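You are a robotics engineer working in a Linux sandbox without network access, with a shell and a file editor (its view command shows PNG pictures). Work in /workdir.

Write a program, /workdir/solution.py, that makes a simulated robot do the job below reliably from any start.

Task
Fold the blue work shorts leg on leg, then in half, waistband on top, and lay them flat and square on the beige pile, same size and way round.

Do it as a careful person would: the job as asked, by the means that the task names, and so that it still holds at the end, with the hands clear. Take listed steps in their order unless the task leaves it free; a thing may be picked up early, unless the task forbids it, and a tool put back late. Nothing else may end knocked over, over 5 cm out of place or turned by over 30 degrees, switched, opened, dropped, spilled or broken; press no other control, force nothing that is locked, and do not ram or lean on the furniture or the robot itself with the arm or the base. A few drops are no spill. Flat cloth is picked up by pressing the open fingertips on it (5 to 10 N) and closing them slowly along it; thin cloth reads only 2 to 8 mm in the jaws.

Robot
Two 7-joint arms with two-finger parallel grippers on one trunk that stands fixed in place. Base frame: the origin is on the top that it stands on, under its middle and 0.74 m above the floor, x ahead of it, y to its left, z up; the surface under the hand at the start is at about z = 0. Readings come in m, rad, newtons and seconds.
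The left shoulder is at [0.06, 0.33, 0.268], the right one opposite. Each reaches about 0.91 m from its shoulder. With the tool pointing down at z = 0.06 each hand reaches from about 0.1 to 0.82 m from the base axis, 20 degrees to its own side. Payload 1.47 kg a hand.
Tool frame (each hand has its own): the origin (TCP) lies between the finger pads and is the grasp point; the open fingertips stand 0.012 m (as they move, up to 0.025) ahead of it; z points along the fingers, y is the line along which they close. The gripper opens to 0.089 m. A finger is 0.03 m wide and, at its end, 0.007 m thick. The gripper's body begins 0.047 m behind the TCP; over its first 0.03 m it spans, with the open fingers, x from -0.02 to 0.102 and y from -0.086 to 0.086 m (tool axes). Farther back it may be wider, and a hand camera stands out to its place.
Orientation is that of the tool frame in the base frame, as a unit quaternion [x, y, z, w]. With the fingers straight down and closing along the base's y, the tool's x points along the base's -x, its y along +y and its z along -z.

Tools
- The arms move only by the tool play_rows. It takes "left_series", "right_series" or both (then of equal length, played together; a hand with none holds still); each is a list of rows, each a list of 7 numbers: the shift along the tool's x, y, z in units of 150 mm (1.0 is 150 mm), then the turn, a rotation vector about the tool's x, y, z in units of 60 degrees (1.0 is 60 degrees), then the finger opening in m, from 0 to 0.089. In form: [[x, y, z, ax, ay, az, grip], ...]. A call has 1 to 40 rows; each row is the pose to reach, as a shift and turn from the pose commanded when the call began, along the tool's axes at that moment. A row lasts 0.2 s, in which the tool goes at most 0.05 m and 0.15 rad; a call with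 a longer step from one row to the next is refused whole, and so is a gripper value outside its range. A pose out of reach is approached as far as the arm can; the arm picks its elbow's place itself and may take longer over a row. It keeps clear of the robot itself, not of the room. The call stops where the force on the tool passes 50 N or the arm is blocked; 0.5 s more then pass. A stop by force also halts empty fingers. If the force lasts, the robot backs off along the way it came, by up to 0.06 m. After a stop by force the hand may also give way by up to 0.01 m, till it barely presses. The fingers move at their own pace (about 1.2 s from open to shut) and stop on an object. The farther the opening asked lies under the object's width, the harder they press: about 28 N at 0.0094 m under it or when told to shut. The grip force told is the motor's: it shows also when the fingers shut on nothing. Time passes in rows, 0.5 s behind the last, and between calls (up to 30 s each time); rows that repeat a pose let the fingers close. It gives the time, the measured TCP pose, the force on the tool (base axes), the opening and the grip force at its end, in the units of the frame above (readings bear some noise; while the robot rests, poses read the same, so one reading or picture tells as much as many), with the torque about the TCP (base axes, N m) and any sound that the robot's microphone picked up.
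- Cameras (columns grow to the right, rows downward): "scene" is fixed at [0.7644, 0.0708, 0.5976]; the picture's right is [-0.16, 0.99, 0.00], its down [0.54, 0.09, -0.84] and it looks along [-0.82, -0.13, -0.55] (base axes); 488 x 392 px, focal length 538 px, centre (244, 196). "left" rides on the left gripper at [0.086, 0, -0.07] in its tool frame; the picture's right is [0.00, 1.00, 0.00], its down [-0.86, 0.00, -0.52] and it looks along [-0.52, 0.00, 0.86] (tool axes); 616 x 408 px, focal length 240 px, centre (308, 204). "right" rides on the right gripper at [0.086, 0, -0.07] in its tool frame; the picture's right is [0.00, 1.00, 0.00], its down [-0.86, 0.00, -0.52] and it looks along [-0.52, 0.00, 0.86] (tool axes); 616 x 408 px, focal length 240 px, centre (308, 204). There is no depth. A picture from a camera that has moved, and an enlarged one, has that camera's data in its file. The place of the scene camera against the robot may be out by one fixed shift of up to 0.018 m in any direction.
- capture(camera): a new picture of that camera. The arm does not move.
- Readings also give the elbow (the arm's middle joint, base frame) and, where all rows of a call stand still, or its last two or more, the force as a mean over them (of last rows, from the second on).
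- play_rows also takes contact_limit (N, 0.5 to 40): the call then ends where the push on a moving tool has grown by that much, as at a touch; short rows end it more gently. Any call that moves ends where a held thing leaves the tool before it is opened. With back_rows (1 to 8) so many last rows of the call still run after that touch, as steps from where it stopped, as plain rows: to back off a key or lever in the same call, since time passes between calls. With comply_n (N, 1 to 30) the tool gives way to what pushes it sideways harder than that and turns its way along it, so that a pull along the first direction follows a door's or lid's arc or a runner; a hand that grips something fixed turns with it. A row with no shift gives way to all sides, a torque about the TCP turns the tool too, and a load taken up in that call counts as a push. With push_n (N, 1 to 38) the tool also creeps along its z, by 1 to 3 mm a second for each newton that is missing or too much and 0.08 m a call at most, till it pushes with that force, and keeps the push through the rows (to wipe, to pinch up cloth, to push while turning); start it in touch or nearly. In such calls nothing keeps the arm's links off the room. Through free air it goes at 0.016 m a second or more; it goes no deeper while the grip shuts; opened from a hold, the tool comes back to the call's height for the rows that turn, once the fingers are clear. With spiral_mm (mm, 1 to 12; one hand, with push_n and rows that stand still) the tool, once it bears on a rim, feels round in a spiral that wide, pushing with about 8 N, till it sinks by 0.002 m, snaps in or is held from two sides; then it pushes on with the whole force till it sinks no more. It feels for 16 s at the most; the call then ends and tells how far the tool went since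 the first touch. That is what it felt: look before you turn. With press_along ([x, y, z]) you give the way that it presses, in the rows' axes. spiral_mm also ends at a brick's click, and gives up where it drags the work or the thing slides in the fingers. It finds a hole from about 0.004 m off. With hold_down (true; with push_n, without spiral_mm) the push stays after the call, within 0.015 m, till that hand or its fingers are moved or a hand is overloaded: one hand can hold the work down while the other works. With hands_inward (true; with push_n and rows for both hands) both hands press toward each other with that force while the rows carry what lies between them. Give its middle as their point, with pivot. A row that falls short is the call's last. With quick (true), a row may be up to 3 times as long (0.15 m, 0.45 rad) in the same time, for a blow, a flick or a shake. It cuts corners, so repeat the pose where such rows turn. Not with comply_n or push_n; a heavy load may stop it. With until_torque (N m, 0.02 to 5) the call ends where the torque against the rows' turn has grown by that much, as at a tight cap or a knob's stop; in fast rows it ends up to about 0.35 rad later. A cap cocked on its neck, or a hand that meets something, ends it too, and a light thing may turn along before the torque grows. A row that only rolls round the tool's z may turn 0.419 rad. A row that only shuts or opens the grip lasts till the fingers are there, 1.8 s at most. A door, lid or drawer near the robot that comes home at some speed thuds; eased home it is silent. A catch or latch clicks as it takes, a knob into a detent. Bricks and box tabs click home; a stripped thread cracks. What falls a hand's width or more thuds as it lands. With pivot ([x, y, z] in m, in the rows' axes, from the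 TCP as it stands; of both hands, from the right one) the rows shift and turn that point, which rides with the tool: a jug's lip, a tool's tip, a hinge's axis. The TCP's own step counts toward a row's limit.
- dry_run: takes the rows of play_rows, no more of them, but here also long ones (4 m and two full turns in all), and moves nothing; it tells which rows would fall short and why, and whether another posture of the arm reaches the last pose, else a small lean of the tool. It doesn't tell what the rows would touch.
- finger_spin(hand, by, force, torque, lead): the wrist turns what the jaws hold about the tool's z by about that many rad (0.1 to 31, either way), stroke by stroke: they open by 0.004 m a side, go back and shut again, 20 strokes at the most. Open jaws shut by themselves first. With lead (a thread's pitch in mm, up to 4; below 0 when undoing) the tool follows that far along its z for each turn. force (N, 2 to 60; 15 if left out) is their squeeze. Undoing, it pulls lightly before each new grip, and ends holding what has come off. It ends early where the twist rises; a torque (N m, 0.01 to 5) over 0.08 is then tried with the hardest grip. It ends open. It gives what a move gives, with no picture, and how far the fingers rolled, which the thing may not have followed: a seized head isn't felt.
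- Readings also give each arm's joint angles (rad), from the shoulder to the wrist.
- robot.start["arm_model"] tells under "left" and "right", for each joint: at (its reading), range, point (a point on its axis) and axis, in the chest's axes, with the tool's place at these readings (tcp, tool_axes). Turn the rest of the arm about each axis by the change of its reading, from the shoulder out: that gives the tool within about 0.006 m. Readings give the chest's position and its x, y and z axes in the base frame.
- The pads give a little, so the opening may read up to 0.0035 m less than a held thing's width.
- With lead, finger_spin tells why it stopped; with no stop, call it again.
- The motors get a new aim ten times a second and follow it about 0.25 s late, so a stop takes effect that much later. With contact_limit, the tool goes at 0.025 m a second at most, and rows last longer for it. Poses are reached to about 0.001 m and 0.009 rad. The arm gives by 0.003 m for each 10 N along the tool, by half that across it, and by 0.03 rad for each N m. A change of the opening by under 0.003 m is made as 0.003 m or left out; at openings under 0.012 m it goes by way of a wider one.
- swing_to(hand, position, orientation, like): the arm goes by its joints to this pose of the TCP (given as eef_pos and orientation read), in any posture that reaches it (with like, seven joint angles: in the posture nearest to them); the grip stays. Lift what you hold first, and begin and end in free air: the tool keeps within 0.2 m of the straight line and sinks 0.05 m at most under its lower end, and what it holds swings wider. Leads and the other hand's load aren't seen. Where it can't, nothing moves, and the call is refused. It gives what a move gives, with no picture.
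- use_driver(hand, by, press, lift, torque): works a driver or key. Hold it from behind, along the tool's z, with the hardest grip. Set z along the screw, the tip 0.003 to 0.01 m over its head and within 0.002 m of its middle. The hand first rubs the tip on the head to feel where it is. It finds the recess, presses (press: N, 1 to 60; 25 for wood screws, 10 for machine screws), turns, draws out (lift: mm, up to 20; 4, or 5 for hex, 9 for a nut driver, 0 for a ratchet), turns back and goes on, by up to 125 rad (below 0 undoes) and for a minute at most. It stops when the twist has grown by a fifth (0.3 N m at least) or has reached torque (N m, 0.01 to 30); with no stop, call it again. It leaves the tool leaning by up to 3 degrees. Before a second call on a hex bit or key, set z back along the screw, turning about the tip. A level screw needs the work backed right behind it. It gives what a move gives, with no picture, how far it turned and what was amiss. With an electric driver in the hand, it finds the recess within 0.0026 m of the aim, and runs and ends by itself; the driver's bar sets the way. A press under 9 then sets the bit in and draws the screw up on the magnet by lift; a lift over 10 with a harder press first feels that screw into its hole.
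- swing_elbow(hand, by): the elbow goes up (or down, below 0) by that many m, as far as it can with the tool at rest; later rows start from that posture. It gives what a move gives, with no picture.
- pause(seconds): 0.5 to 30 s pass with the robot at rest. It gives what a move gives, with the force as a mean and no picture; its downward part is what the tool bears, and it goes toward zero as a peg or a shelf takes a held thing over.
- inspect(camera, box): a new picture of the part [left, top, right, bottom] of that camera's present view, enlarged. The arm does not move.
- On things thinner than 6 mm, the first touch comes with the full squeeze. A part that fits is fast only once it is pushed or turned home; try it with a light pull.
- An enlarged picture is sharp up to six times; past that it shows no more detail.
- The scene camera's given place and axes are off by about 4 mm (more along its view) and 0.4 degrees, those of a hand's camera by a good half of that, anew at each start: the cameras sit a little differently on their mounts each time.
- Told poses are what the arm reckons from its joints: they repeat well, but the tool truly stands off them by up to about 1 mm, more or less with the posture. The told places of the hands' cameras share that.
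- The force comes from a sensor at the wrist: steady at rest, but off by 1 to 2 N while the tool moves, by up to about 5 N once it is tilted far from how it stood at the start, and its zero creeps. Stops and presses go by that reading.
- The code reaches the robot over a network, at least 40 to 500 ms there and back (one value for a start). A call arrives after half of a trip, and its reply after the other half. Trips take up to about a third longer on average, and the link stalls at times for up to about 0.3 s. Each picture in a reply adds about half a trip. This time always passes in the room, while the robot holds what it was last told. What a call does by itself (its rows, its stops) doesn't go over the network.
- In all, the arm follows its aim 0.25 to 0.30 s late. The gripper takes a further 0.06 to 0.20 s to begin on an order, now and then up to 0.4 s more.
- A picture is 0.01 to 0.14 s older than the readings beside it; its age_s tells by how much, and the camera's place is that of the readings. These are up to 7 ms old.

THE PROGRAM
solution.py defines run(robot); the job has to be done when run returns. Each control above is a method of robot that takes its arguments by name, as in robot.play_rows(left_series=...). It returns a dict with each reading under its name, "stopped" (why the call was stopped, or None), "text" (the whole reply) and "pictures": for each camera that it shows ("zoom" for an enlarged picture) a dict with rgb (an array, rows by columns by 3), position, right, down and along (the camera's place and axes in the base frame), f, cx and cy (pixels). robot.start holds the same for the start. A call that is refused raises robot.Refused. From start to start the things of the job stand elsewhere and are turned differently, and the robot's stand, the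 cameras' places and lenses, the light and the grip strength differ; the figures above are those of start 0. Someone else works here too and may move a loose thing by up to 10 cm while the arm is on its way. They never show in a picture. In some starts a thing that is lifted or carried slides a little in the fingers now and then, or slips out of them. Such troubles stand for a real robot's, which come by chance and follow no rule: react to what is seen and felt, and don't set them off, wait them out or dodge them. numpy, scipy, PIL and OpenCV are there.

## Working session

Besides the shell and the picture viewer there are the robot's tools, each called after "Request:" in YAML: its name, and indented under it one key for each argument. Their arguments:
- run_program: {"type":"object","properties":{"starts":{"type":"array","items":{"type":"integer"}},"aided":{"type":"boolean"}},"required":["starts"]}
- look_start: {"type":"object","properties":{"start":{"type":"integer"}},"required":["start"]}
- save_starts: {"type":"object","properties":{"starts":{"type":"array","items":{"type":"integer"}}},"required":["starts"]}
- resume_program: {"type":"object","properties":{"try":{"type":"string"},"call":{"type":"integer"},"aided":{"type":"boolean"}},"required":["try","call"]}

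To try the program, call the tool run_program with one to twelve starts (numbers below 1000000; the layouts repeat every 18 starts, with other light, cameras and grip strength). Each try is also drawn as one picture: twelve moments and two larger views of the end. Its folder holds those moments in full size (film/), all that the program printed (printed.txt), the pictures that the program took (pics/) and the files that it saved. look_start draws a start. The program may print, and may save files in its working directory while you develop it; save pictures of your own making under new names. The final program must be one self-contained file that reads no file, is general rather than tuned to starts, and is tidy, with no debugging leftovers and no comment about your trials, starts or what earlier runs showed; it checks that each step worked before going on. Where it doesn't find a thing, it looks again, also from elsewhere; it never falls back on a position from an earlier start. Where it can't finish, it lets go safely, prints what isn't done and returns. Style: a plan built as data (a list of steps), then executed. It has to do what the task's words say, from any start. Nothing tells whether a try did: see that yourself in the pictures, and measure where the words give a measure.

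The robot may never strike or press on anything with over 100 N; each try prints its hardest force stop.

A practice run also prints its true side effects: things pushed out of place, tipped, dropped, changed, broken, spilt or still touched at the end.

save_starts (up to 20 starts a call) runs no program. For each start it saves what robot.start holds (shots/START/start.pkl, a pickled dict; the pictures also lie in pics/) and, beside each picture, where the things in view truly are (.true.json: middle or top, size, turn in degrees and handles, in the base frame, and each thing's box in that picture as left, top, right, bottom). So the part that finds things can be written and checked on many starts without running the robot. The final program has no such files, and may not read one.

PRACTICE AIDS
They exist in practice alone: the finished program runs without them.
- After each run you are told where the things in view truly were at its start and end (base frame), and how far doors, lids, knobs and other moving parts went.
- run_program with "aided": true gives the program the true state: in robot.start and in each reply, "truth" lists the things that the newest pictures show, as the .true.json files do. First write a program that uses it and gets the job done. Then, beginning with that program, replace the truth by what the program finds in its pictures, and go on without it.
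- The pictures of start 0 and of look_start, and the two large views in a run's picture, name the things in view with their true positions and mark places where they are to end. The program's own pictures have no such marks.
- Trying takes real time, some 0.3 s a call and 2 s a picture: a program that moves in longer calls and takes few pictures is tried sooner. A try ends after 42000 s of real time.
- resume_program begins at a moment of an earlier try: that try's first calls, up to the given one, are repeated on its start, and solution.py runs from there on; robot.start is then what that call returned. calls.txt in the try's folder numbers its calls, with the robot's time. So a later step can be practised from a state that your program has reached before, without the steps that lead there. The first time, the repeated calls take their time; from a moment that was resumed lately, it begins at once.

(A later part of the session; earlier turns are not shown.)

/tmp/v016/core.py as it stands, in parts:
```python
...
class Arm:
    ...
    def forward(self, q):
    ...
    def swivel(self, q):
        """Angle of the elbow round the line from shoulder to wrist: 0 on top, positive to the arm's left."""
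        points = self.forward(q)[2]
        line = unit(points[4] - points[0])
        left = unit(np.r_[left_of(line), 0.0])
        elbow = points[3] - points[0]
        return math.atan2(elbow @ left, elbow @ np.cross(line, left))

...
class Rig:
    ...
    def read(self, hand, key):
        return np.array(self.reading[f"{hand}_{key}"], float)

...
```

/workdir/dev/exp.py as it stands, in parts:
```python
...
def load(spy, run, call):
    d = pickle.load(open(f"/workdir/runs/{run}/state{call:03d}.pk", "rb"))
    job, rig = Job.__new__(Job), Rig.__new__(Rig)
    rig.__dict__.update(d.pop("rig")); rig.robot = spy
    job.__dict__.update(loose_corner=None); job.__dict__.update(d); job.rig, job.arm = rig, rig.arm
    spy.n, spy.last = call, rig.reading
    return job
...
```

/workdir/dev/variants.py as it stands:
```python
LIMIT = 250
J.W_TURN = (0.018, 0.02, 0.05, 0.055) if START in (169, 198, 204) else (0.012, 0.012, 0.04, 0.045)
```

View /workdir/runs/018_start209/film.png

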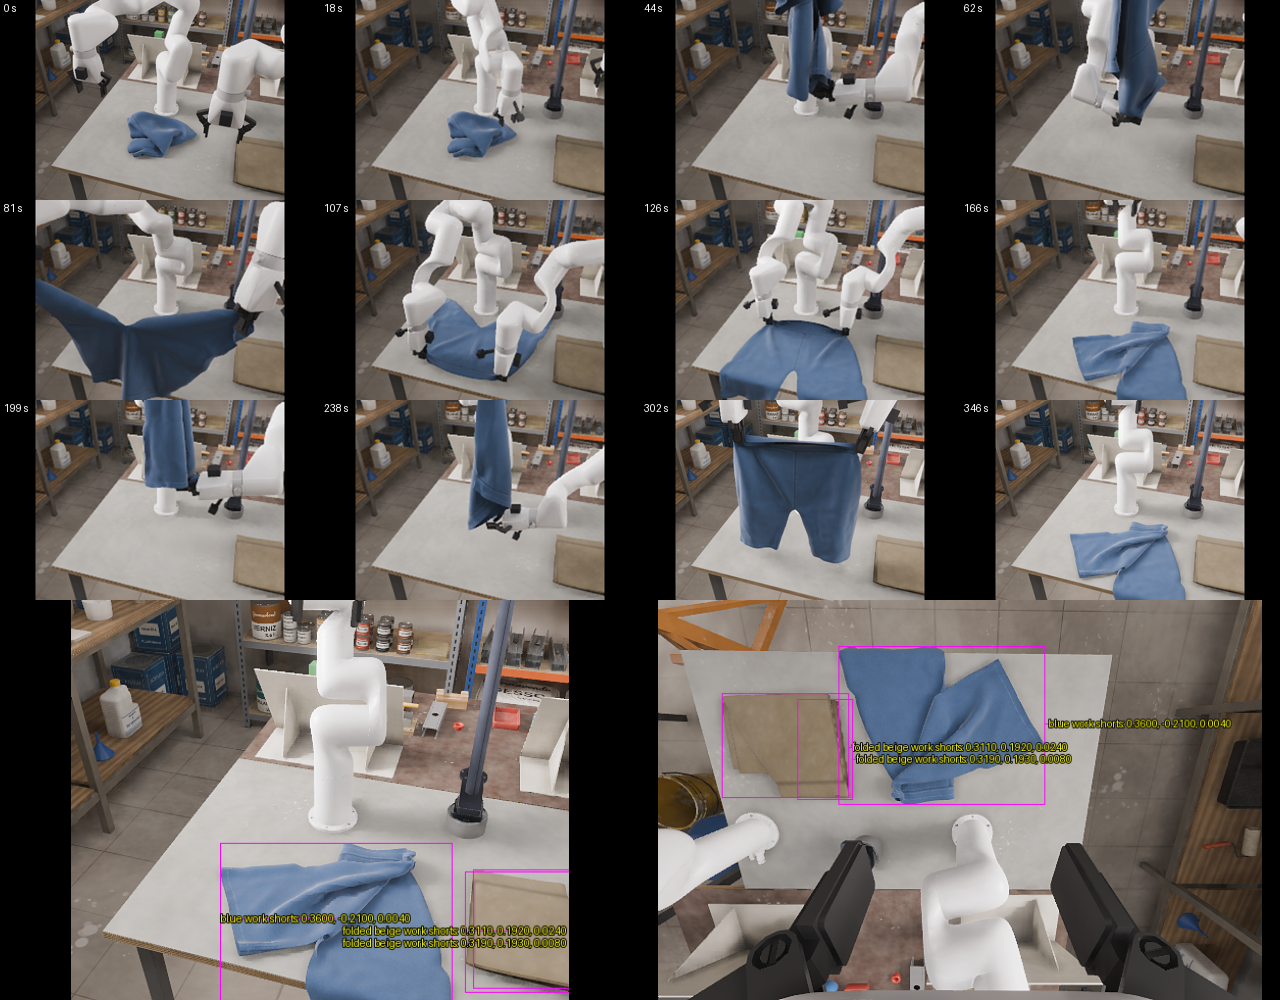

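```bash
cd /workdir; cat > /tmp/elb.py <<'E'
import sys,glob,pickle,re; sys.path.insert(0,'/workdir/dev')
from job import *
np.set_printoptions(precision=3,suppress=True,linewidth=200)
A=Arm(pickle.load(open('/workdir/shots/169/start.pkl','rb')),'left')
def rows(f):
    L=open(f).read().split('\n')
    for i,l in enumerate(L):
        m=re.search(r' l p\[([^\]]*)\] F\S+ \S+ \S+ w\S+ q\[([^\]]*)\]',l)
        if m: yield l.split()[0],l.split()[3],np.array(m[2].split(),float),'left forearm leant' in L[i+1] and 'blocked' in l
seen=set()
for f in sorted(glob.glob('/workdir/runs/0*/log.txt')):
    n=int(f.split('start')[1].split('/')[0].split('_')[0])
    if n%18 not in (7,11): continue
    for c,name,q,hit in rows(f):
        tcp,tool,P,X=A.forward(q); a=X[3]
        ext=P[3,1]+0.08*abs(a[1])+0.03*math.sqrt(1-a[1]**2)
        key=(tuple(np.round(q[:4],1)),hit)
        if (hit or ext>0.345) and key not in seen:
            seen.add(key); print(f[14:27],c,name[:9],'HIT' if hit else '   ',q[:4],'el',P[3],'wr',P[4],'a4',a,'ext %.3f'%ext,'sw %.2f'%A.swivel(q))
E
python3 /tmp/elb.py
```

```text
011_start43/l [1 swing_to HIT [ 0.51 -0.07  0.09  1.64] el [0.085 0.31  0.564] wr [0.368 0.116 0.642] a4 [0.564 0.825 0.006] ext 0.393 sw -0.01
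011_start43/l [5 swing_to HIT [ 0.52 -0.08  0.1   1.66] el [0.082 0.311 0.564] wr [0.361 0.111 0.638] a4 [0.581 0.814 0.008] ext 0.394 sw -0.01
011_start43/l [63 swing_to     [ 0.05 -0.74  0.47  2.19] el [-0.104  0.314  0.516] wr [0.193 0.152 0.611] a4 [0.379 0.874 0.305] ext 0.399 sw -0.60
011_start43/l [66 swing_elb     [-0.01 -0.75  0.5   2.19] el [-0.106  0.303  0.514] wr [0.196 0.151 0.608] a4 [0.342 0.881 0.327] ext 0.388 sw -0.63
011_start43/l [77 play_rows     [ 0.18 -0.68  1.11  2.58] el [-0.112  0.313  0.511] wr [0.086 0.051 0.387] a4 [0.765 0.313 0.563] ext 0.367 sw -0.66
012_start133/ [1 swing_to HIT [ 0.38 -0.09  0.22  1.66] el [0.079 0.31  0.565] wr [0.361 0.116 0.641] a4 [0.564 0.826 0.02 ] ext 0.393 sw -0.03
012_start133/ [41 play_rows     [ 0.07 -0.88  1.16  2.58] el [-0.155  0.297  0.471] wr [0.083 0.052 0.389] a4 [0.611 0.357 0.707] ext 0.353 sw -0.88
012_start133/ [42 swing_to     [ 0.07 -0.72  0.46  2.19] el [-0.099  0.318  0.519] wr [0.198 0.153 0.609] a4 [0.396 0.871 0.293] ext 0.402 sw -0.56
012_start133/ [49 play_rows     [-0.36 -0.44  0.4   2.22] el [-0.009  0.282  0.554] wr [0.342 0.281 0.548] a4 [0.005 0.986 0.166] ext 0.366 sw -0.23
012_start133/ [74 swing_to     [ 0.08 -0.74  0.44  2.2 ] el [-0.104  0.32   0.517] wr [0.193 0.159 0.611] a4 [0.386 0.877 0.287] ext 0.405 sw -0.57
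013_start151/ [1 swing_to HIT [ 0.39 -0.1   0.19  1.76] el [0.077 0.312 0.565] wr [0.367 0.121 0.611] a4 [0.547 0.837 0.019] ext 0.396 sw -0.03
013_start151/ [63 swing_to     [ 0.1  -0.76  0.44  2.22] el [-0.109  0.324  0.513] wr [0.186 0.158 0.607] a4 [0.398 0.869 0.293] ext 0.409 sw -0.58
013_start151/ [73 play_rows     [-0.73 -0.29  0.92  1.92] el [0.048 0.263 0.558] wr [0.393 0.2   0.576] a4 [0.164 0.96  0.227] ext 0.348 sw -0.30
016_start169/ [1 swing_to HIT [ 0.65 -0.18  0.19  1.77] el [0.053 0.323 0.566] wr [0.281 0.066 0.635] a4 [0.742 0.669 0.034] ext 0.399 sw -0.05
016_start169/ [16 play_rows     [ 0.56 -0.2   0.22  1.83] el [0.047 0.324 0.566] wr [0.293 0.08  0.621] a4 [0.7   0.713 0.043] ext 0.402 sw -0.06
016_start169/ [17 swing_elb     [-0.35 -0.37  0.93  1.82] el [0.002 0.264 0.553] wr [0.286 0.068 0.62 ] a4 [0.497 0.818 0.29 ] ext 0.347 sw -0.43
018_start169/ [3 swing_to     [-0.3  -0.67  0.51  1.88] el [-0.072  0.262  0.526] wr [0.225 0.175 0.692] a4 [0.108 0.947 0.303] ext 0.348 sw -0.70
018_start169/ [18 play_rows HIT [-1.53  0.02  1.81  1.99] el [0.111 0.321 0.561] wr [0.442 0.225 0.494] a4 [ 0.276  0.961 -0.02 ] ext 0.406 sw 0.02
018_start169/ [19 swing_elb HIT [-1.44 -0.06  1.72  1.99] el [0.108 0.298 0.56 ] wr [0.44  0.207 0.489] a4 [0.276 0.959 0.059] ext 0.383 sw -0.07
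018_start169/ [20 play_rows     [-1.44 -0.06  1.72  1.99] el [0.108 0.298 0.56 ] wr [0.44  0.207 0.489] a4 [0.276 0.959 0.059] ext 0.383 sw -0.07
018_start169/ [91 play_rows     [-0.34 -0.43  0.4   2.22] el [-0.007  0.284  0.555] wr [0.344 0.277 0.545] a4 [0.027 0.986 0.162] ext 0.368 sw -0.23
018_start169/ [110 play_rows     [-0.06 -1.32  0.38  2.41] el [-0.21   0.294  0.388] wr [0.058 0.204 0.595] a4 [0.036 0.932 0.359] ext 0.379 sw -1.55
018_start169/ [111 play_rows     [-0.59 -0.32  0.87  2.7 ] el [0.032 0.263 0.557] wr [0.307 0.248 0.338] a4 [0.244 0.939 0.24 ] ext 0.348 sw -0.25
018_start209/ [7 swing_to     [-0.01 -0.86  0.42  2.26] el [-0.131  0.306  0.496] wr [0.177 0.182 0.609] a4 [0.257 0.916 0.309] ext 0.392 sw -0.69
018_start209/ [14 play_rows     [-0.67 -0.34  0.77  1.97] el [0.034 0.263 0.557] wr [0.383 0.232 0.581] a4 [0.069 0.97  0.232] ext 0.347 sw -0.32
018_start209/ [48 swing_to     [-0.01 -0.85  0.42  2.26] el [-0.128  0.306  0.498] wr [0.181 0.182 0.608] a4 [0.26  0.916 0.306] ext 0.392 sw -0.68
018_start209/ [84 play_rows HIT [-0.62 -0.28  0.66  2.02] el [0.045 0.28  0.561] wr [0.396 0.273 0.56 ] a4 [0.021 0.985 0.169] ext 0.364 sw -0.22
018_start209/ [127 play_rows     [0.03 0.05 0.78 2.55] el [0.111 0.291 0.559] wr [0.274 0.107 0.309] a4 [ 0.723  0.69  -0.035] ext 0.368 sw 0.04
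018_start209/ [134 play_rows     [ 0.41 -0.11  0.53  2.16] el [0.061 0.3   0.564] wr [0.266 0.031 0.47 ] a4 [0.805 0.591 0.055] ext 0.372 sw -0.06
018_start209/ [145 play_rows     [ 0.14 -0.84  1.11  2.62] el [-0.147  0.311  0.481] wr [0.083 0.064 0.387] a4 [0.654 0.357 0.667] ext 0.368 sw -0.82
018_start209/ [182 play_rows HIT [-0.58 -0.28  0.63  2.03] el [0.043 0.282 0.561] wr [0.394 0.271 0.558] a4 [0.031 0.986 0.163] ext 0.366 sw -0.22
018_start209/ [183 play_rows     [-0.58 -0.28  0.63  2.03] el [0.043 0.282 0.561] wr [0.394 0.271 0.558] a4 [0.031 0.986 0.163] ext 0.366 sw -0.22
```

```bash
cd /workdir; ls; ls dev; wc -l dev/core.py dev/see.py dev/job.py dev/exp.py dev/variants.py; cat dev/core.py
```

```text
dev
pics
runs
shots
solution.py
start0
__pycache__
base.py
cmd
core.py
dbg.py
exp.py
idle
job.py
kin.py
live.py
mockrun.py
mont.py
near.py
old
prim.py
queue
see.py
send
t2.py
tops.py
trials.py
variants.py
waitall
zoom.py
  286 dev/core.py
  194 dev/see.py
  602 dev/job.py
   37 dev/exp.py
    2 dev/variants.py
 1121 total
import math
from contextlib import suppress

import cv2
import numpy as np
from scipy import ndimage as ndi
from scipy.optimize import least_squares
from scipy.spatial.transform import Rotation as Rot

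HANDS = ("left", "right")
OTHER = {"left": "right", "right": "left"}
SIDE = {"left": 1.0, "right": -1.0}
OPEN = 0.089
DOWN = np.diag([-1.0, 1.0, -1.0])
MAST = np.array([-0.02, 0.0])
HEADROOM = 0.6


class Trouble(Exception):
    """A step did not work out."""


def unit(v):
    v = np.asarray(v, float)
    return v / max(np.linalg.norm(v), 1e-9)


def wrap(angle):
    return (angle + math.pi) % (2 * math.pi) - math.pi


def heading(v):
    return math.atan2(v[1], v[0])


def toward(angle):
    return np.array([math.cos(angle), math.sin(angle)])


def left_of(v):
    return np.array([-v[1], v[0]])


def matrix(pose):
    """Tool axes of a pose [x, y, z, lean_x, lean_y, yaw].

    The fingers point down, leant by |lean| toward (lean_x, lean_y); yaw is the heading of the camera's side."""
    swing = Rot.from_rotvec([pose[4], -pose[3], 0.0])
    return (swing * Rot.from_rotvec([0.0, 0.0, pose[5] + math.pi])).as_matrix() @ DOWN


def as_pose(position, axes, near_yaw):
    z = axes[:, 2]
    lean = unit(z[:2]) * math.acos(np.clip(-z[2], -1, 1))
    x = Rot.from_rotvec([-lean[1], lean[0], 0.0]).apply(axes[:, 0])
    return np.r_[position, lean, near_yaw + wrap(heading(x) - near_yaw)]


class Arm:
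    """One arm's kinematics, from the model that the robot gives at the start."""

    def __init__(self, start, hand):
        model, chest = start["arm_model"][hand], np.array(start["chest position"])
        self.at, self.range = np.array(model["at"]), np.array(model["range"])
        self.points = np.array(model["point"]) + chest
        self.axes = np.array([unit(a) for a in model["axis"]])
        self.tcp = np.array(model["tcp"]) + chest
        self.tool = Rot.from_matrix(np.array(model["tool_axes"]).T).as_matrix()
        self.shoulder = self.points[0]
        self.overhang = None

    def forward(self, q):
        turns = Rot.from_rotvec(self.axes * (q - self.at)[:, None]).as_matrix()
        R, t, points, axes = np.eye(3), np.zeros(3), [], []
        for turn, point, axis in zip(turns, self.points, self.axes):
            points.append(R @ point + t)
            axes.append(R @ axis)
            t = R @ (point - turn @ point) + t
            R = R @ turn
        return R @ self.tcp + t, R @ self.tool, np.array(points), np.array(axes)

    def swivel(self, q):
        """Angle of the elbow round the line from shoulder to wrist: 0 on top, positive to the arm's left."""
        points = self.forward(q)[2]
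        line = unit(points[4] - points[0])
        left = unit(np.r_[left_of(line), 0.0])
        elbow = points[3] - points[0]
        return math.atan2(elbow @ left, elbow @ np.cross(line, left))

    def solve(self, q, pose, swivel=None, rounds=40):
        """Joint angles for a pose, going from q by the least joint motion; also what is left of the error."""
        axes_wanted = matrix(pose)
        for _ in range(rounds):
            tcp, tool, points, axes = self.forward(q)
            error = np.r_[pose[:3] - tcp, 0.3 * Rot.from_matrix(axes_wanted @ tool.T).as_rotvec()]
            J = np.r_[np.cross(axes, tcp - points).T, 0.3 * axes.T]
            if swivel is not None:
                now = self.swivel(q)
                J = np.r_[J, [[0.1 * (self.swivel(q + 1e-3 * e) - now) / 1e-3 for e in np.eye(7)]]]
                error = np.r_[error, 0.1 * (swivel - now)]
            if np.linalg.norm(error) < 5e-4:
                break
            step = J.T @ np.linalg.solve(J @ J.T + 1e-4 * np.eye(len(J)), error)
            q = np.clip(q + step * min(1.0, 0.3 / abs(step).max()), *self.range.T)
        return q, np.linalg.norm(error)

    def links(self, q):
        """Points along the arm from the shoulder to the TCP."""
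        tcp, _, p, _ = self.forward(q)
        chain = np.array([p[0], p[2], p[3], p[4], p[6], tcp])
        return np.concatenate([np.linspace(a, b, 7) for a, b in zip(chain, chain[1:])])

    def bearing(self, point):
        return heading(np.asarray(point)[:2] - self.shoulder[:2])

    def room(self, points):
        """How far points are from the space over the table's end in which furniture may hang."""
        if self.overhang is None:
            return np.full(len(points), np.inf)
        normal, limit = self.overhang
        return np.hypot(np.maximum(limit - points[:, :2] @ normal, 0), np.maximum(HEADROOM - points[:, 2], 0))

    def pose(self, point, yaw=None):
        """Fingers down at a point, leant toward or away from the shoulder only as far as reach and headroom need."""
        bearing = self.bearing(point)
        leans = np.radians(np.arange(-40, 110, 0.5))[:, None]
        out, up = np.r_[toward(bearing), 0.0], np.array([0.0, 0.0, 1.0])
        back = point + 0.247 * (up * np.cos(leans) - out * np.sin(leans))
        wrist = np.linalg.norm(back - 0.076 * (out * np.cos(leans) + up * np.sin(leans)) - self.shoulder, axis=1)
        miss = np.maximum(np.maximum(0.175 - wrist, wrist - 0.61), 0) + 0.03 * np.maximum(0.075 - self.room(back), 0)
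        lean = leans[np.argmin(1000 * miss + abs(leans[:, 0])), 0]
        return np.r_[point, lean * toward(bearing), bearing if yaw is None else bearing + wrap(yaw - bearing)]


class Rig:
    """Both arms: paths as lists of poses, grips and pictures."""

    def __init__(self, robot):
        self.robot, self.reading = robot, robot.start
        self.arm = {h: Arm(robot.start, h) for h in HANDS}
        self.grip = {h: OPEN for h in HANDS}
        self.tucked = set()
        self.yaw = {h: self.arm[h].bearing(self.read(h, "eef_pos")) for h in HANDS}

    def read(self, hand, key):
        return np.array(self.reading[f"{hand}_{key}"], float)

    def where(self, hand):
        axes = Rot.from_quat(self.read(hand, "orientation")).as_matrix()
        return as_pose(self.read(hand, "eef_pos"), axes, self.yaw[hand])

    def shifted(self, hand, shift):
        here = self.where(hand)
        return self.arm[hand].pose(here[:3] + shift, here[5])

    def take(self, reading):
        self.reading = reading
        if reading["stopped"]:
            raise Trouble(reading["stopped"])

    def picture(self, camera):
        return self.robot.capture(camera=camera)["pictures"][camera]

    def play(self, poses, grips=None, **options):
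        """Plays one pose a row for each hand named, with the given openings or else with the grips as they are."""
        while True:
            count = min(39, *map(len, poses.values()))
            for hand in poses if grips is None else ():
                count = self.set_elbow(hand, poses[hand][:count])
            series = {}
            for hand, path in poses.items():
                base, widths = self.where(hand), grips[hand] if grips else [self.grip[hand]] * count
                axes = matrix(base)
                series[hand + "_series"] = [
                    [*axes.T @ (p[:3] - base[:3]) / 0.15, *Rot.from_matrix(axes.T @ matrix(p)).as_rotvec() / math.radians(60), width]
                    for p, width in zip(path, widths)]
                self.yaw[hand], self.grip[hand] = path[count - 1][5], widths[-1]
            self.take(self.robot.play_rows(**{name: np.array(rows).tolist() for name, rows in series.items()}, **options))
            if count == len(path):
                return
            poses = {h: [(self.where(h) + rest[count]) / 2, *rest[count:]] for h, rest in poses.items()}

    def strain(self, hand, q, path):
        """For each pose of a path followed from q: by how much the arm misses the pose, or comes too near the mast,
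        what overhangs the table's end, or a posture in which its elbow may flip over."""
        arm, strains = self.arm[hand], []
        for pose in path:
            q, error = arm.solve(q, pose, rounds=8)
            links, swivel = arm.links(q), arm.swivel(q)
            faults = [error - 0.003, 0.095 - np.linalg.norm(links[:, :2] - MAST, axis=1).min(), 0.05 * (abs(swivel) - 1.3),
                      0.02 * (abs(q[2]) - (2.2 if hand in self.tucked else 1.5))]
            if hand in self.tucked:
                faults += [3 * (0.07 - arm.room(links).min()), 0.1 * (SIDE[hand] * swivel + 0.12), 0.15 * (q[1] + 0.32)]
            strains.append(np.maximum(faults, 0).sum())
        return np.array(strains)

    def set_elbow(self, hand, path):
        """Raises or lowers the elbow if the path needs it; gives the number of rows for which that will do."""
        arm, q, here = self.arm[hand], self.read(hand, "joint angles"), self.where(hand)
        strains, postures = [self.strain(hand, q, [here, *path])], [q]
        if strains[0].max() < 0.008:
            return len(path)
        for swivel in np.sign(arm.swivel(q)) * np.array([0.5, 0.3, 0.7, 0.15, 0.03, 0.9, 1.1]):
            postures.append(arm.solve(q, here, swivel)[0])
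            strains.append(self.strain(hand, postures[-1], [here, *path]))
        strains = np.array(strains)
        excess = np.c_[strains - strains[:, 0].min(), np.ones(len(strains))] > 0.015
        rows = excess.argmax(1) - 1
        best = np.argmax(rows - strains.sum(1) + 0.05 * (np.arange(len(rows)) == 0))
        rise = arm.forward(postures[best])[2][3, 2] - arm.forward(q)[2][3, 2]
        if abs(rise) > 0.004:
            self.take(self.robot.swing_elbow(hand=hand, by=float(rise)))
        return max(rows[best], min(5, len(path)))

    def move(self, ways, speed=0.2, ease=False, **options):
        """Goes through the given poses (as many for each hand) at up to speed m/s."""
        knots = {h: np.array([self.where(h), *way]) for h, way in ways.items()}
        steps = [np.diff(k, axis=0) for k in knots.values()]
        length = np.max([np.maximum(np.linalg.norm(s[:, :3], axis=1), np.linalg.norm(s[:, 3:], axis=1) / 3.1)
                         for s in steps], axis=0)
        rows = np.maximum(length / (0.2 * speed), 1e-3)
        marks = np.r_[0, np.cumsum(rows if ease else np.ceil(rows))]
        if ease:
            count = math.ceil(marks[-1]) + 2
            pace = np.minimum(np.minimum(np.arange(1, count + 1), np.arange(count, 0, -1)), 3.0)
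            ticks = np.cumsum(pace) / pace.sum() * marks[-1]
        else:
            ticks = np.arange(1, marks[-1] + 1)
        if speed > 0.22:
            options["quick"] = True
        self.play({h: np.array([np.interp(ticks, marks, column) for column in k.T]).T for h, k in knots.items()}, **options)

    def set_grips(self, widths):
        self.play({h: [self.where(h)] for h in widths}, {h: [w] for h, w in widths.items()})

    def swing(self, hand, pose, like=None):
        """Goes to a pose by the joints, into the posture given or else with the elbow up or tucked."""
        arm = self.arm[hand]
        if like is None:
            upright, swivel = arm.pose(pose[:3]), -0.7 * SIDE[hand] * (hand in self.tucked)
            like = arm.solve(np.array([-SIDE[hand] * arm.bearing(pose), -0.2, 0.0, 2.1, 0.0, 1.2, 0.0]), upright, 0.0)[0]
            for share in (0.33, 0.67, 1.0):
                like = arm.solve(like, upright + share * (pose - upright), share * swivel)[0]
        reading = self.robot.swing_to(hand=hand, position=pose[:3].tolist(), like=like.tolist(),
                                      orientation=Rot.from_matrix(matrix(pose)).as_quat().tolist())
        self.yaw[hand] = pose[5]
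        self.take(reading)

    def make_room(self, hand, point):
        """Takes the other hand aside if it is near a point that this one has to reach."""
        other = OTHER[hand]
        pose = self.where(other)
        if SIDE[other] * (pose[1] - point[1]) < 0.24:
            y = np.clip(point[1] + 0.3 * SIDE[other], -0.55, 0.55)
            self.move({other: [self.arm[other].pose([0.42, y, np.clip(pose[2], 0.2, 0.3)])]}, 0.4)

    def tuck(self, hand):
        """Keeps the elbow inward from now on. An elbow that has to pass over the top for that does it with the arm
        pointing inward, where it stands out least."""
        arm, here = self.arm[hand], self.where(hand)
        if hand not in self.tucked and self.read(hand, "joint angles")[1] > -0.2:
            pose = arm.pose([*arm.shoulder[:2] + 0.52 * toward(-1.1 * SIDE[hand]), 0.3], here[5] - 0.5 * SIDE[hand])
            self.make_room(hand, pose)
            self.move({hand: [pose]}, 0.4)
            q = self.read(hand, "joint angles")
            with suppress(self.robot.Refused):
                self.swing(hand, pose, arm.solve(np.r_[-1.3, -0.45, 2.0, q[3:]], pose, -0.45 * SIDE[hand])[0])
        self.tucked.add(hand)

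    def duck(self):
        """Lowers the elbow of an arm that was blocked, which takes it off what it met."""
        for hand in HANDS:
            if f"({hand} hand): the arm was blocked" in (self.reading.get("stopped") or ""):
                with suppress(self.robot.Refused):
                    self.reading = self.robot.swing_elbow(hand=hand, by=-0.05)

    def swing_both(self, goals):
        """Swings the hands to their poses one after the other, and goes straight where no such way is found."""
        waiting = {h: p for h, p in goals.items() if np.linalg.norm(p - self.where(h)) > 0.03}
        for hand in 2 * list(waiting):
            if hand in waiting:
                with suppress(self.robot.Refused):
                    self.swing(hand, waiting[hand])
                    del waiting[hand]
        if waiting:
            self.move({h: [p] for h, p in waiting.items()}, 0.3)
```

```bash
cd /workdir; cat dev/see.py
```

```text
from core import *

CELL = 0.0025
GRID = np.stack(np.meshgrid(np.arange(-0.2, 0.9, CELL), np.arange(-0.9, 0.9, CELL), indexing="ij"), -1)
PILE_TOP = 0.032
SEAM = np.array([(0, 0.187), (0.04, 0.187), (0.10, 0.217), (0.16, 0.244), (0.22, 0.263), (0.28, 0.275), (0.465, 0.295)])
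LENGTH, CROTCH, FOLD = 0.47, 0.29, 0.267
HIPS = np.r_[SEAM[4::-1], SEAM[:5] * [1, -1]]
STRIP = np.r_[SEAM[5::-1], [(0, 0), (CROTCH - 0.03, 0)]]
FOLDED = np.array([(0, 0), (FOLD, 0), (FOLD, 0.275), (0.075, 0.29), (0.075, 0.205), (0.04, 0.187), (0, 0.187), (0, 0)])
POSTS = [((0.06, 0.33), 0.07), ((0.06, -0.33), 0.07), (MAST, 0.05)]


def project(picture, points):
    offset = points - np.array(picture["position"])
    depth = np.maximum(offset @ np.array(picture["along"]), 1e-3)
    return np.stack([picture["cx"] - 0.5 + picture["f"] * (offset @ np.array(picture["right"])) / depth,
                     picture["cy"] - 0.5 + picture["f"] * (offset @ np.array(picture["down"])) / depth], -1)


def colours(picture):
    """Warmth (log of red over blue, which shade hardly changes) and brightness of each pixel."""
    rgb = cv2.GaussianBlur(np.asarray(picture["rgb"], np.float32), (0, 0), 0.7) + 4
    return np.log(rgb[..., 0] / rgb[..., 2]), rgb.max(-1)


def from_above(picture, image, height):
    """An image resampled on GRID in the level plane at that height; NaN where it is not in view."""
    pixels = project(picture, np.dstack([GRID, np.full(GRID.shape[:2], height)])).astype(np.float32)
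    return cv2.remap(image.astype(np.float32), pixels, None, cv2.INTER_LINEAR, borderValue=math.nan)


def table_tone(picture):
    """Warmth and brightness of the bare table: the commonest bright tone just in front of the robot."""
    near = (abs(GRID[..., 0] - 0.33) < 0.2) & (abs(GRID[..., 1]) < 0.42)
    warmth, light = (from_above(picture, image, 0.0)[near] for image in colours(picture))
    bright = light > 0.7 * np.nanpercentile(light, 90)
    counts, edges = np.histogram(warmth[bright], np.arange(-0.35, 0.35, 0.005))
    tone = edges[np.argmax(ndi.gaussian_filter1d(counts.astype(float), 2))] + 0.0025
    return tone, np.median(light[bright & (abs(warmth - tone) < 0.03)])


def blueness(picture, tone):
    """1 on blue cloth and 0 elsewhere."""
    warmth, light = colours(picture)
    core = ndi.binary_opening((warmth < tone[0] - 0.42) & (light > 0.1 * tone[1]), np.ones((2, 2)))
    return ndi.binary_dilation(core, iterations=2) & (warmth < tone[0] - 0.25)


def area(mask):
    return mask.sum() * CELL ** 2


def largest(mask):
    labels, count = ndi.label(mask)
    return labels == 1 + np.argmax(np.bincount(labels.ravel())[1:]) if count else mask


def silhouette(picture, tone):
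    """For each pixel: 1 on the hanging cloth, -1 beside it, and 0 where the camera's own fingers may hide it."""
    warmth, light = colours(picture)
    blue = ndi.binary_opening(ndi.binary_closing(warmth < tone[0] - 0.25, iterations=1), iterations=2)
    blue = ndi.binary_propagation(ndi.binary_opening(blue & (warmth < tone[0] - 0.42), iterations=4), mask=blue)
    blue = ndi.binary_dilation(ndi.binary_fill_holes(ndi.binary_closing(blue, iterations=3)), iterations=2)
    hidden = light < 0.35 * tone[1]
    hidden[:int(picture["cy"] + 0.08 * picture["f"])] = False
    hidden = ndi.binary_dilation(ndi.binary_opening(hidden & ~blue, iterations=2), iterations=5)
    return np.where(blue, 1, np.where(hidden, 0, -1))


class Box:
    """A rectangle on the table plane: its middle, its first axis and its size along and across that axis."""

    def __init__(self, middle, axis, size):
        self.middle, self.axis, self.size = np.array(middle), np.array(axis), np.array(size)

    def local(self, points):
        return (np.asarray(points)[..., :2] - self.middle) @ np.array([self.axis, left_of(self.axis)]).T

    def inside(self, points):
        """How far points are inside the rectangle (negative outside)."""
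        return (self.size / 2 - abs(self.local(points))).min(-1)


def find_table(pictures, tones):
    """The rectangle along whose sides the table's tone ends most sharply."""
    step, reach = 0.0075, 1.05
    bins = np.arange(-reach, reach, step)
    views = []
    for hand, picture in pictures.items():
        warmth, light = (ndi.gaussian_filter(from_above(picture, image, 0.0), 1.5) for image in colours(picture))
        warmth, light = warmth - tones[hand][0], np.log(light / tones[hand][1])
        views.append((warmth / 0.04 - light / 0.2, (abs(warmth) < 0.1) & (light > -0.6) & (SIDE[hand] * GRID[..., 1] > 0)))
    best = (-np.inf, None)
    for angle in np.radians(np.arange(-45, 45, 1.0)):
        axes = np.array([toward(angle), left_of(toward(angle))])
        cells = ((np.stack(np.meshgrid(bins, bins, indexing="ij"), -1) @ axes - GRID[0, 0]) / CELL).astype(np.float32)
        edges = np.zeros((2, 2, len(bins), len(bins)))
        for floorness, tablelike in views:
            f, ok = (cv2.remap(m.astype(np.float32), cells[..., 1], cells[..., 0], cv2.INTER_NEAREST) for m in (floorness, tablelike))
            for k in (0, 1):
                for end, out in enumerate((-1, 1)):
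                    rise = np.nan_to_num(np.roll(f, -out, k) - np.roll(f, out, k))
                    edge = np.clip(rise - 0.3, 0, 1) * np.roll(ok, out, k) * np.roll(ok, 4 * out, k) * np.roll(ok, 8 * out, k)
                    edges[k, end] += edge.T if k else edge
        seed = np.searchsorted(bins, axes @ [0.25, 0.0])
        spans = [[c - 25, c + 25] for c in seed]
        scores = np.zeros((2, 2))
        for k in (0, 1, 0, 1):
            lines = edges[k][..., slice(*spans[1 - k])].sum(-1)
            spans[k] = [np.argmax(lines[0, :seed[k] - 20]), seed[k] + 20 + np.argmax(lines[1, seed[k] + 20:])]
            scores[k] = lines[[0, 1], spans[k]]
        if scores.sum() > best[0]:
            ends = bins[np.array(spans)]
            best = (scores.sum(), Box(ends.mean(1) @ axes, axes[0], ends[:, 1] - ends[:, 0]))
    return best[1]


def cloth_mask(picture, tone, table, height):
    mask = (from_above(picture, blueness(picture, tone), height) > 0.5) & (table.inside(GRID) > 0.004)
    return ndi.binary_fill_holes(largest(mask))


def pile_mask(picture, tone, table):
    warmth, light = (from_above(picture, image, PILE_TOP - 0.006) for image in colours(picture))
    mask = (warmth > tone[0] + 0.17) & (light > 0.25 * tone[1]) & (table.inside(GRID) > 0.01)
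    return ndi.binary_fill_holes(largest(ndi.binary_opening(mask, iterations=3)))


def depth_map(mask):
    """How far each cell of GRID is inside a mask (negative outside)."""
    return CELL * np.where(mask, ndi.distance_transform_edt(mask) - 0.5, 0.5 - ndi.distance_transform_edt(~mask))


def lookup(image, points):
    return ndi.map_coordinates(image, np.moveaxis((points - GRID[0, 0]) / CELL, -1, 0), order=1, mode="nearest")


def trace(corners, step=0.015):
    """Evenly spaced points along a polyline."""
    corners = np.asarray(corners, float)
    marks = np.r_[0, np.cumsum(np.linalg.norm(np.diff(corners, axis=0), axis=1))]
    ticks = np.linspace(0, marks[-1], round(marks[-1] / step) + 1)
    return np.array([np.interp(ticks, marks, column) for column in corners.T]).T


def fill(polygon, step=0.025):
    """Evenly spaced points inside a polygon."""
    low, high = polygon.min(0), polygon.max(0)
    points = np.stack(np.meshgrid(*(np.arange(a + step / 2, b, step) for a, b in zip(low, high))), -1).reshape(-1, 2)
    return points[[cv2.pointPolygonTest(polygon.astype(np.float32), tuple(map(float, p)), False) >= 0 for p in points]]


class Frame:
    """Where a pair of shorts lies: the middle of the waist edge, the way to the hems, and to which side of that
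    way (+1: left) the second coordinate counts."""

    def __init__(self, origin, angle, side=1.0):
        self.origin, self.angle, self.side = np.asarray(origin, float), angle, side
        self.axis = toward(angle)
        self.across = side * left_of(self.axis)

    def at(self, local):
        return self.origin + np.asarray(local) @ np.array([self.axis, self.across])

    def local(self, points):
        return (np.asarray(points)[..., :2] - self.origin) @ np.array([self.axis, self.across]).T


def fit_outline(mask, outline, sides=(1.0,), near=None):
    """The Frame in which an outline best follows the rim of a mask, and the mean distance between the two."""
    if mask.sum() < 100:
        return None, np.inf
    depth, line, body = depth_map(mask), trace(outline), fill(outline, 0.06)

    def misfits(frame):
        return np.r_[lookup(depth, frame.at(line)), np.minimum(lookup(depth, frame.at(body)), 0)]

    origins = GRID[(depth > 0) & (depth < CELL)][::3, None]
    angles = np.radians(np.arange(0, 360, 6))
    if near:
        origins = origins[np.argsort(np.linalg.norm(origins[:, 0] - near.origin, axis=1))[:30]]
        angles = near.angle + np.radians(np.arange(-18, 19, 6))
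    guesses = []
    for side in sides:
        for angle in angles:
            turned = Frame(np.zeros(2), angle, side)
            costs = (np.minimum(abs(lookup(depth, origins + turned.at(line[::2]))), 0.03).mean(1)
                     + np.clip(-lookup(depth, origins + turned.at(body)), 0, 0.03).mean(1))
            guesses.append((costs.min(), np.r_[origins[costs.argmin(), 0], angle], side))
    _, guess, side = min(guesses, key=lambda g: g[0])
    x = least_squares(lambda x: misfits(Frame(x[:2], x[2], side)), guess, loss="soft_l1", f_scale=0.004, x_scale=[1, 1, 5]).x
    frame = Frame(x[:2], wrap(x[2]), side)
    return frame, abs(misfits(frame)).sum() / len(line)
```

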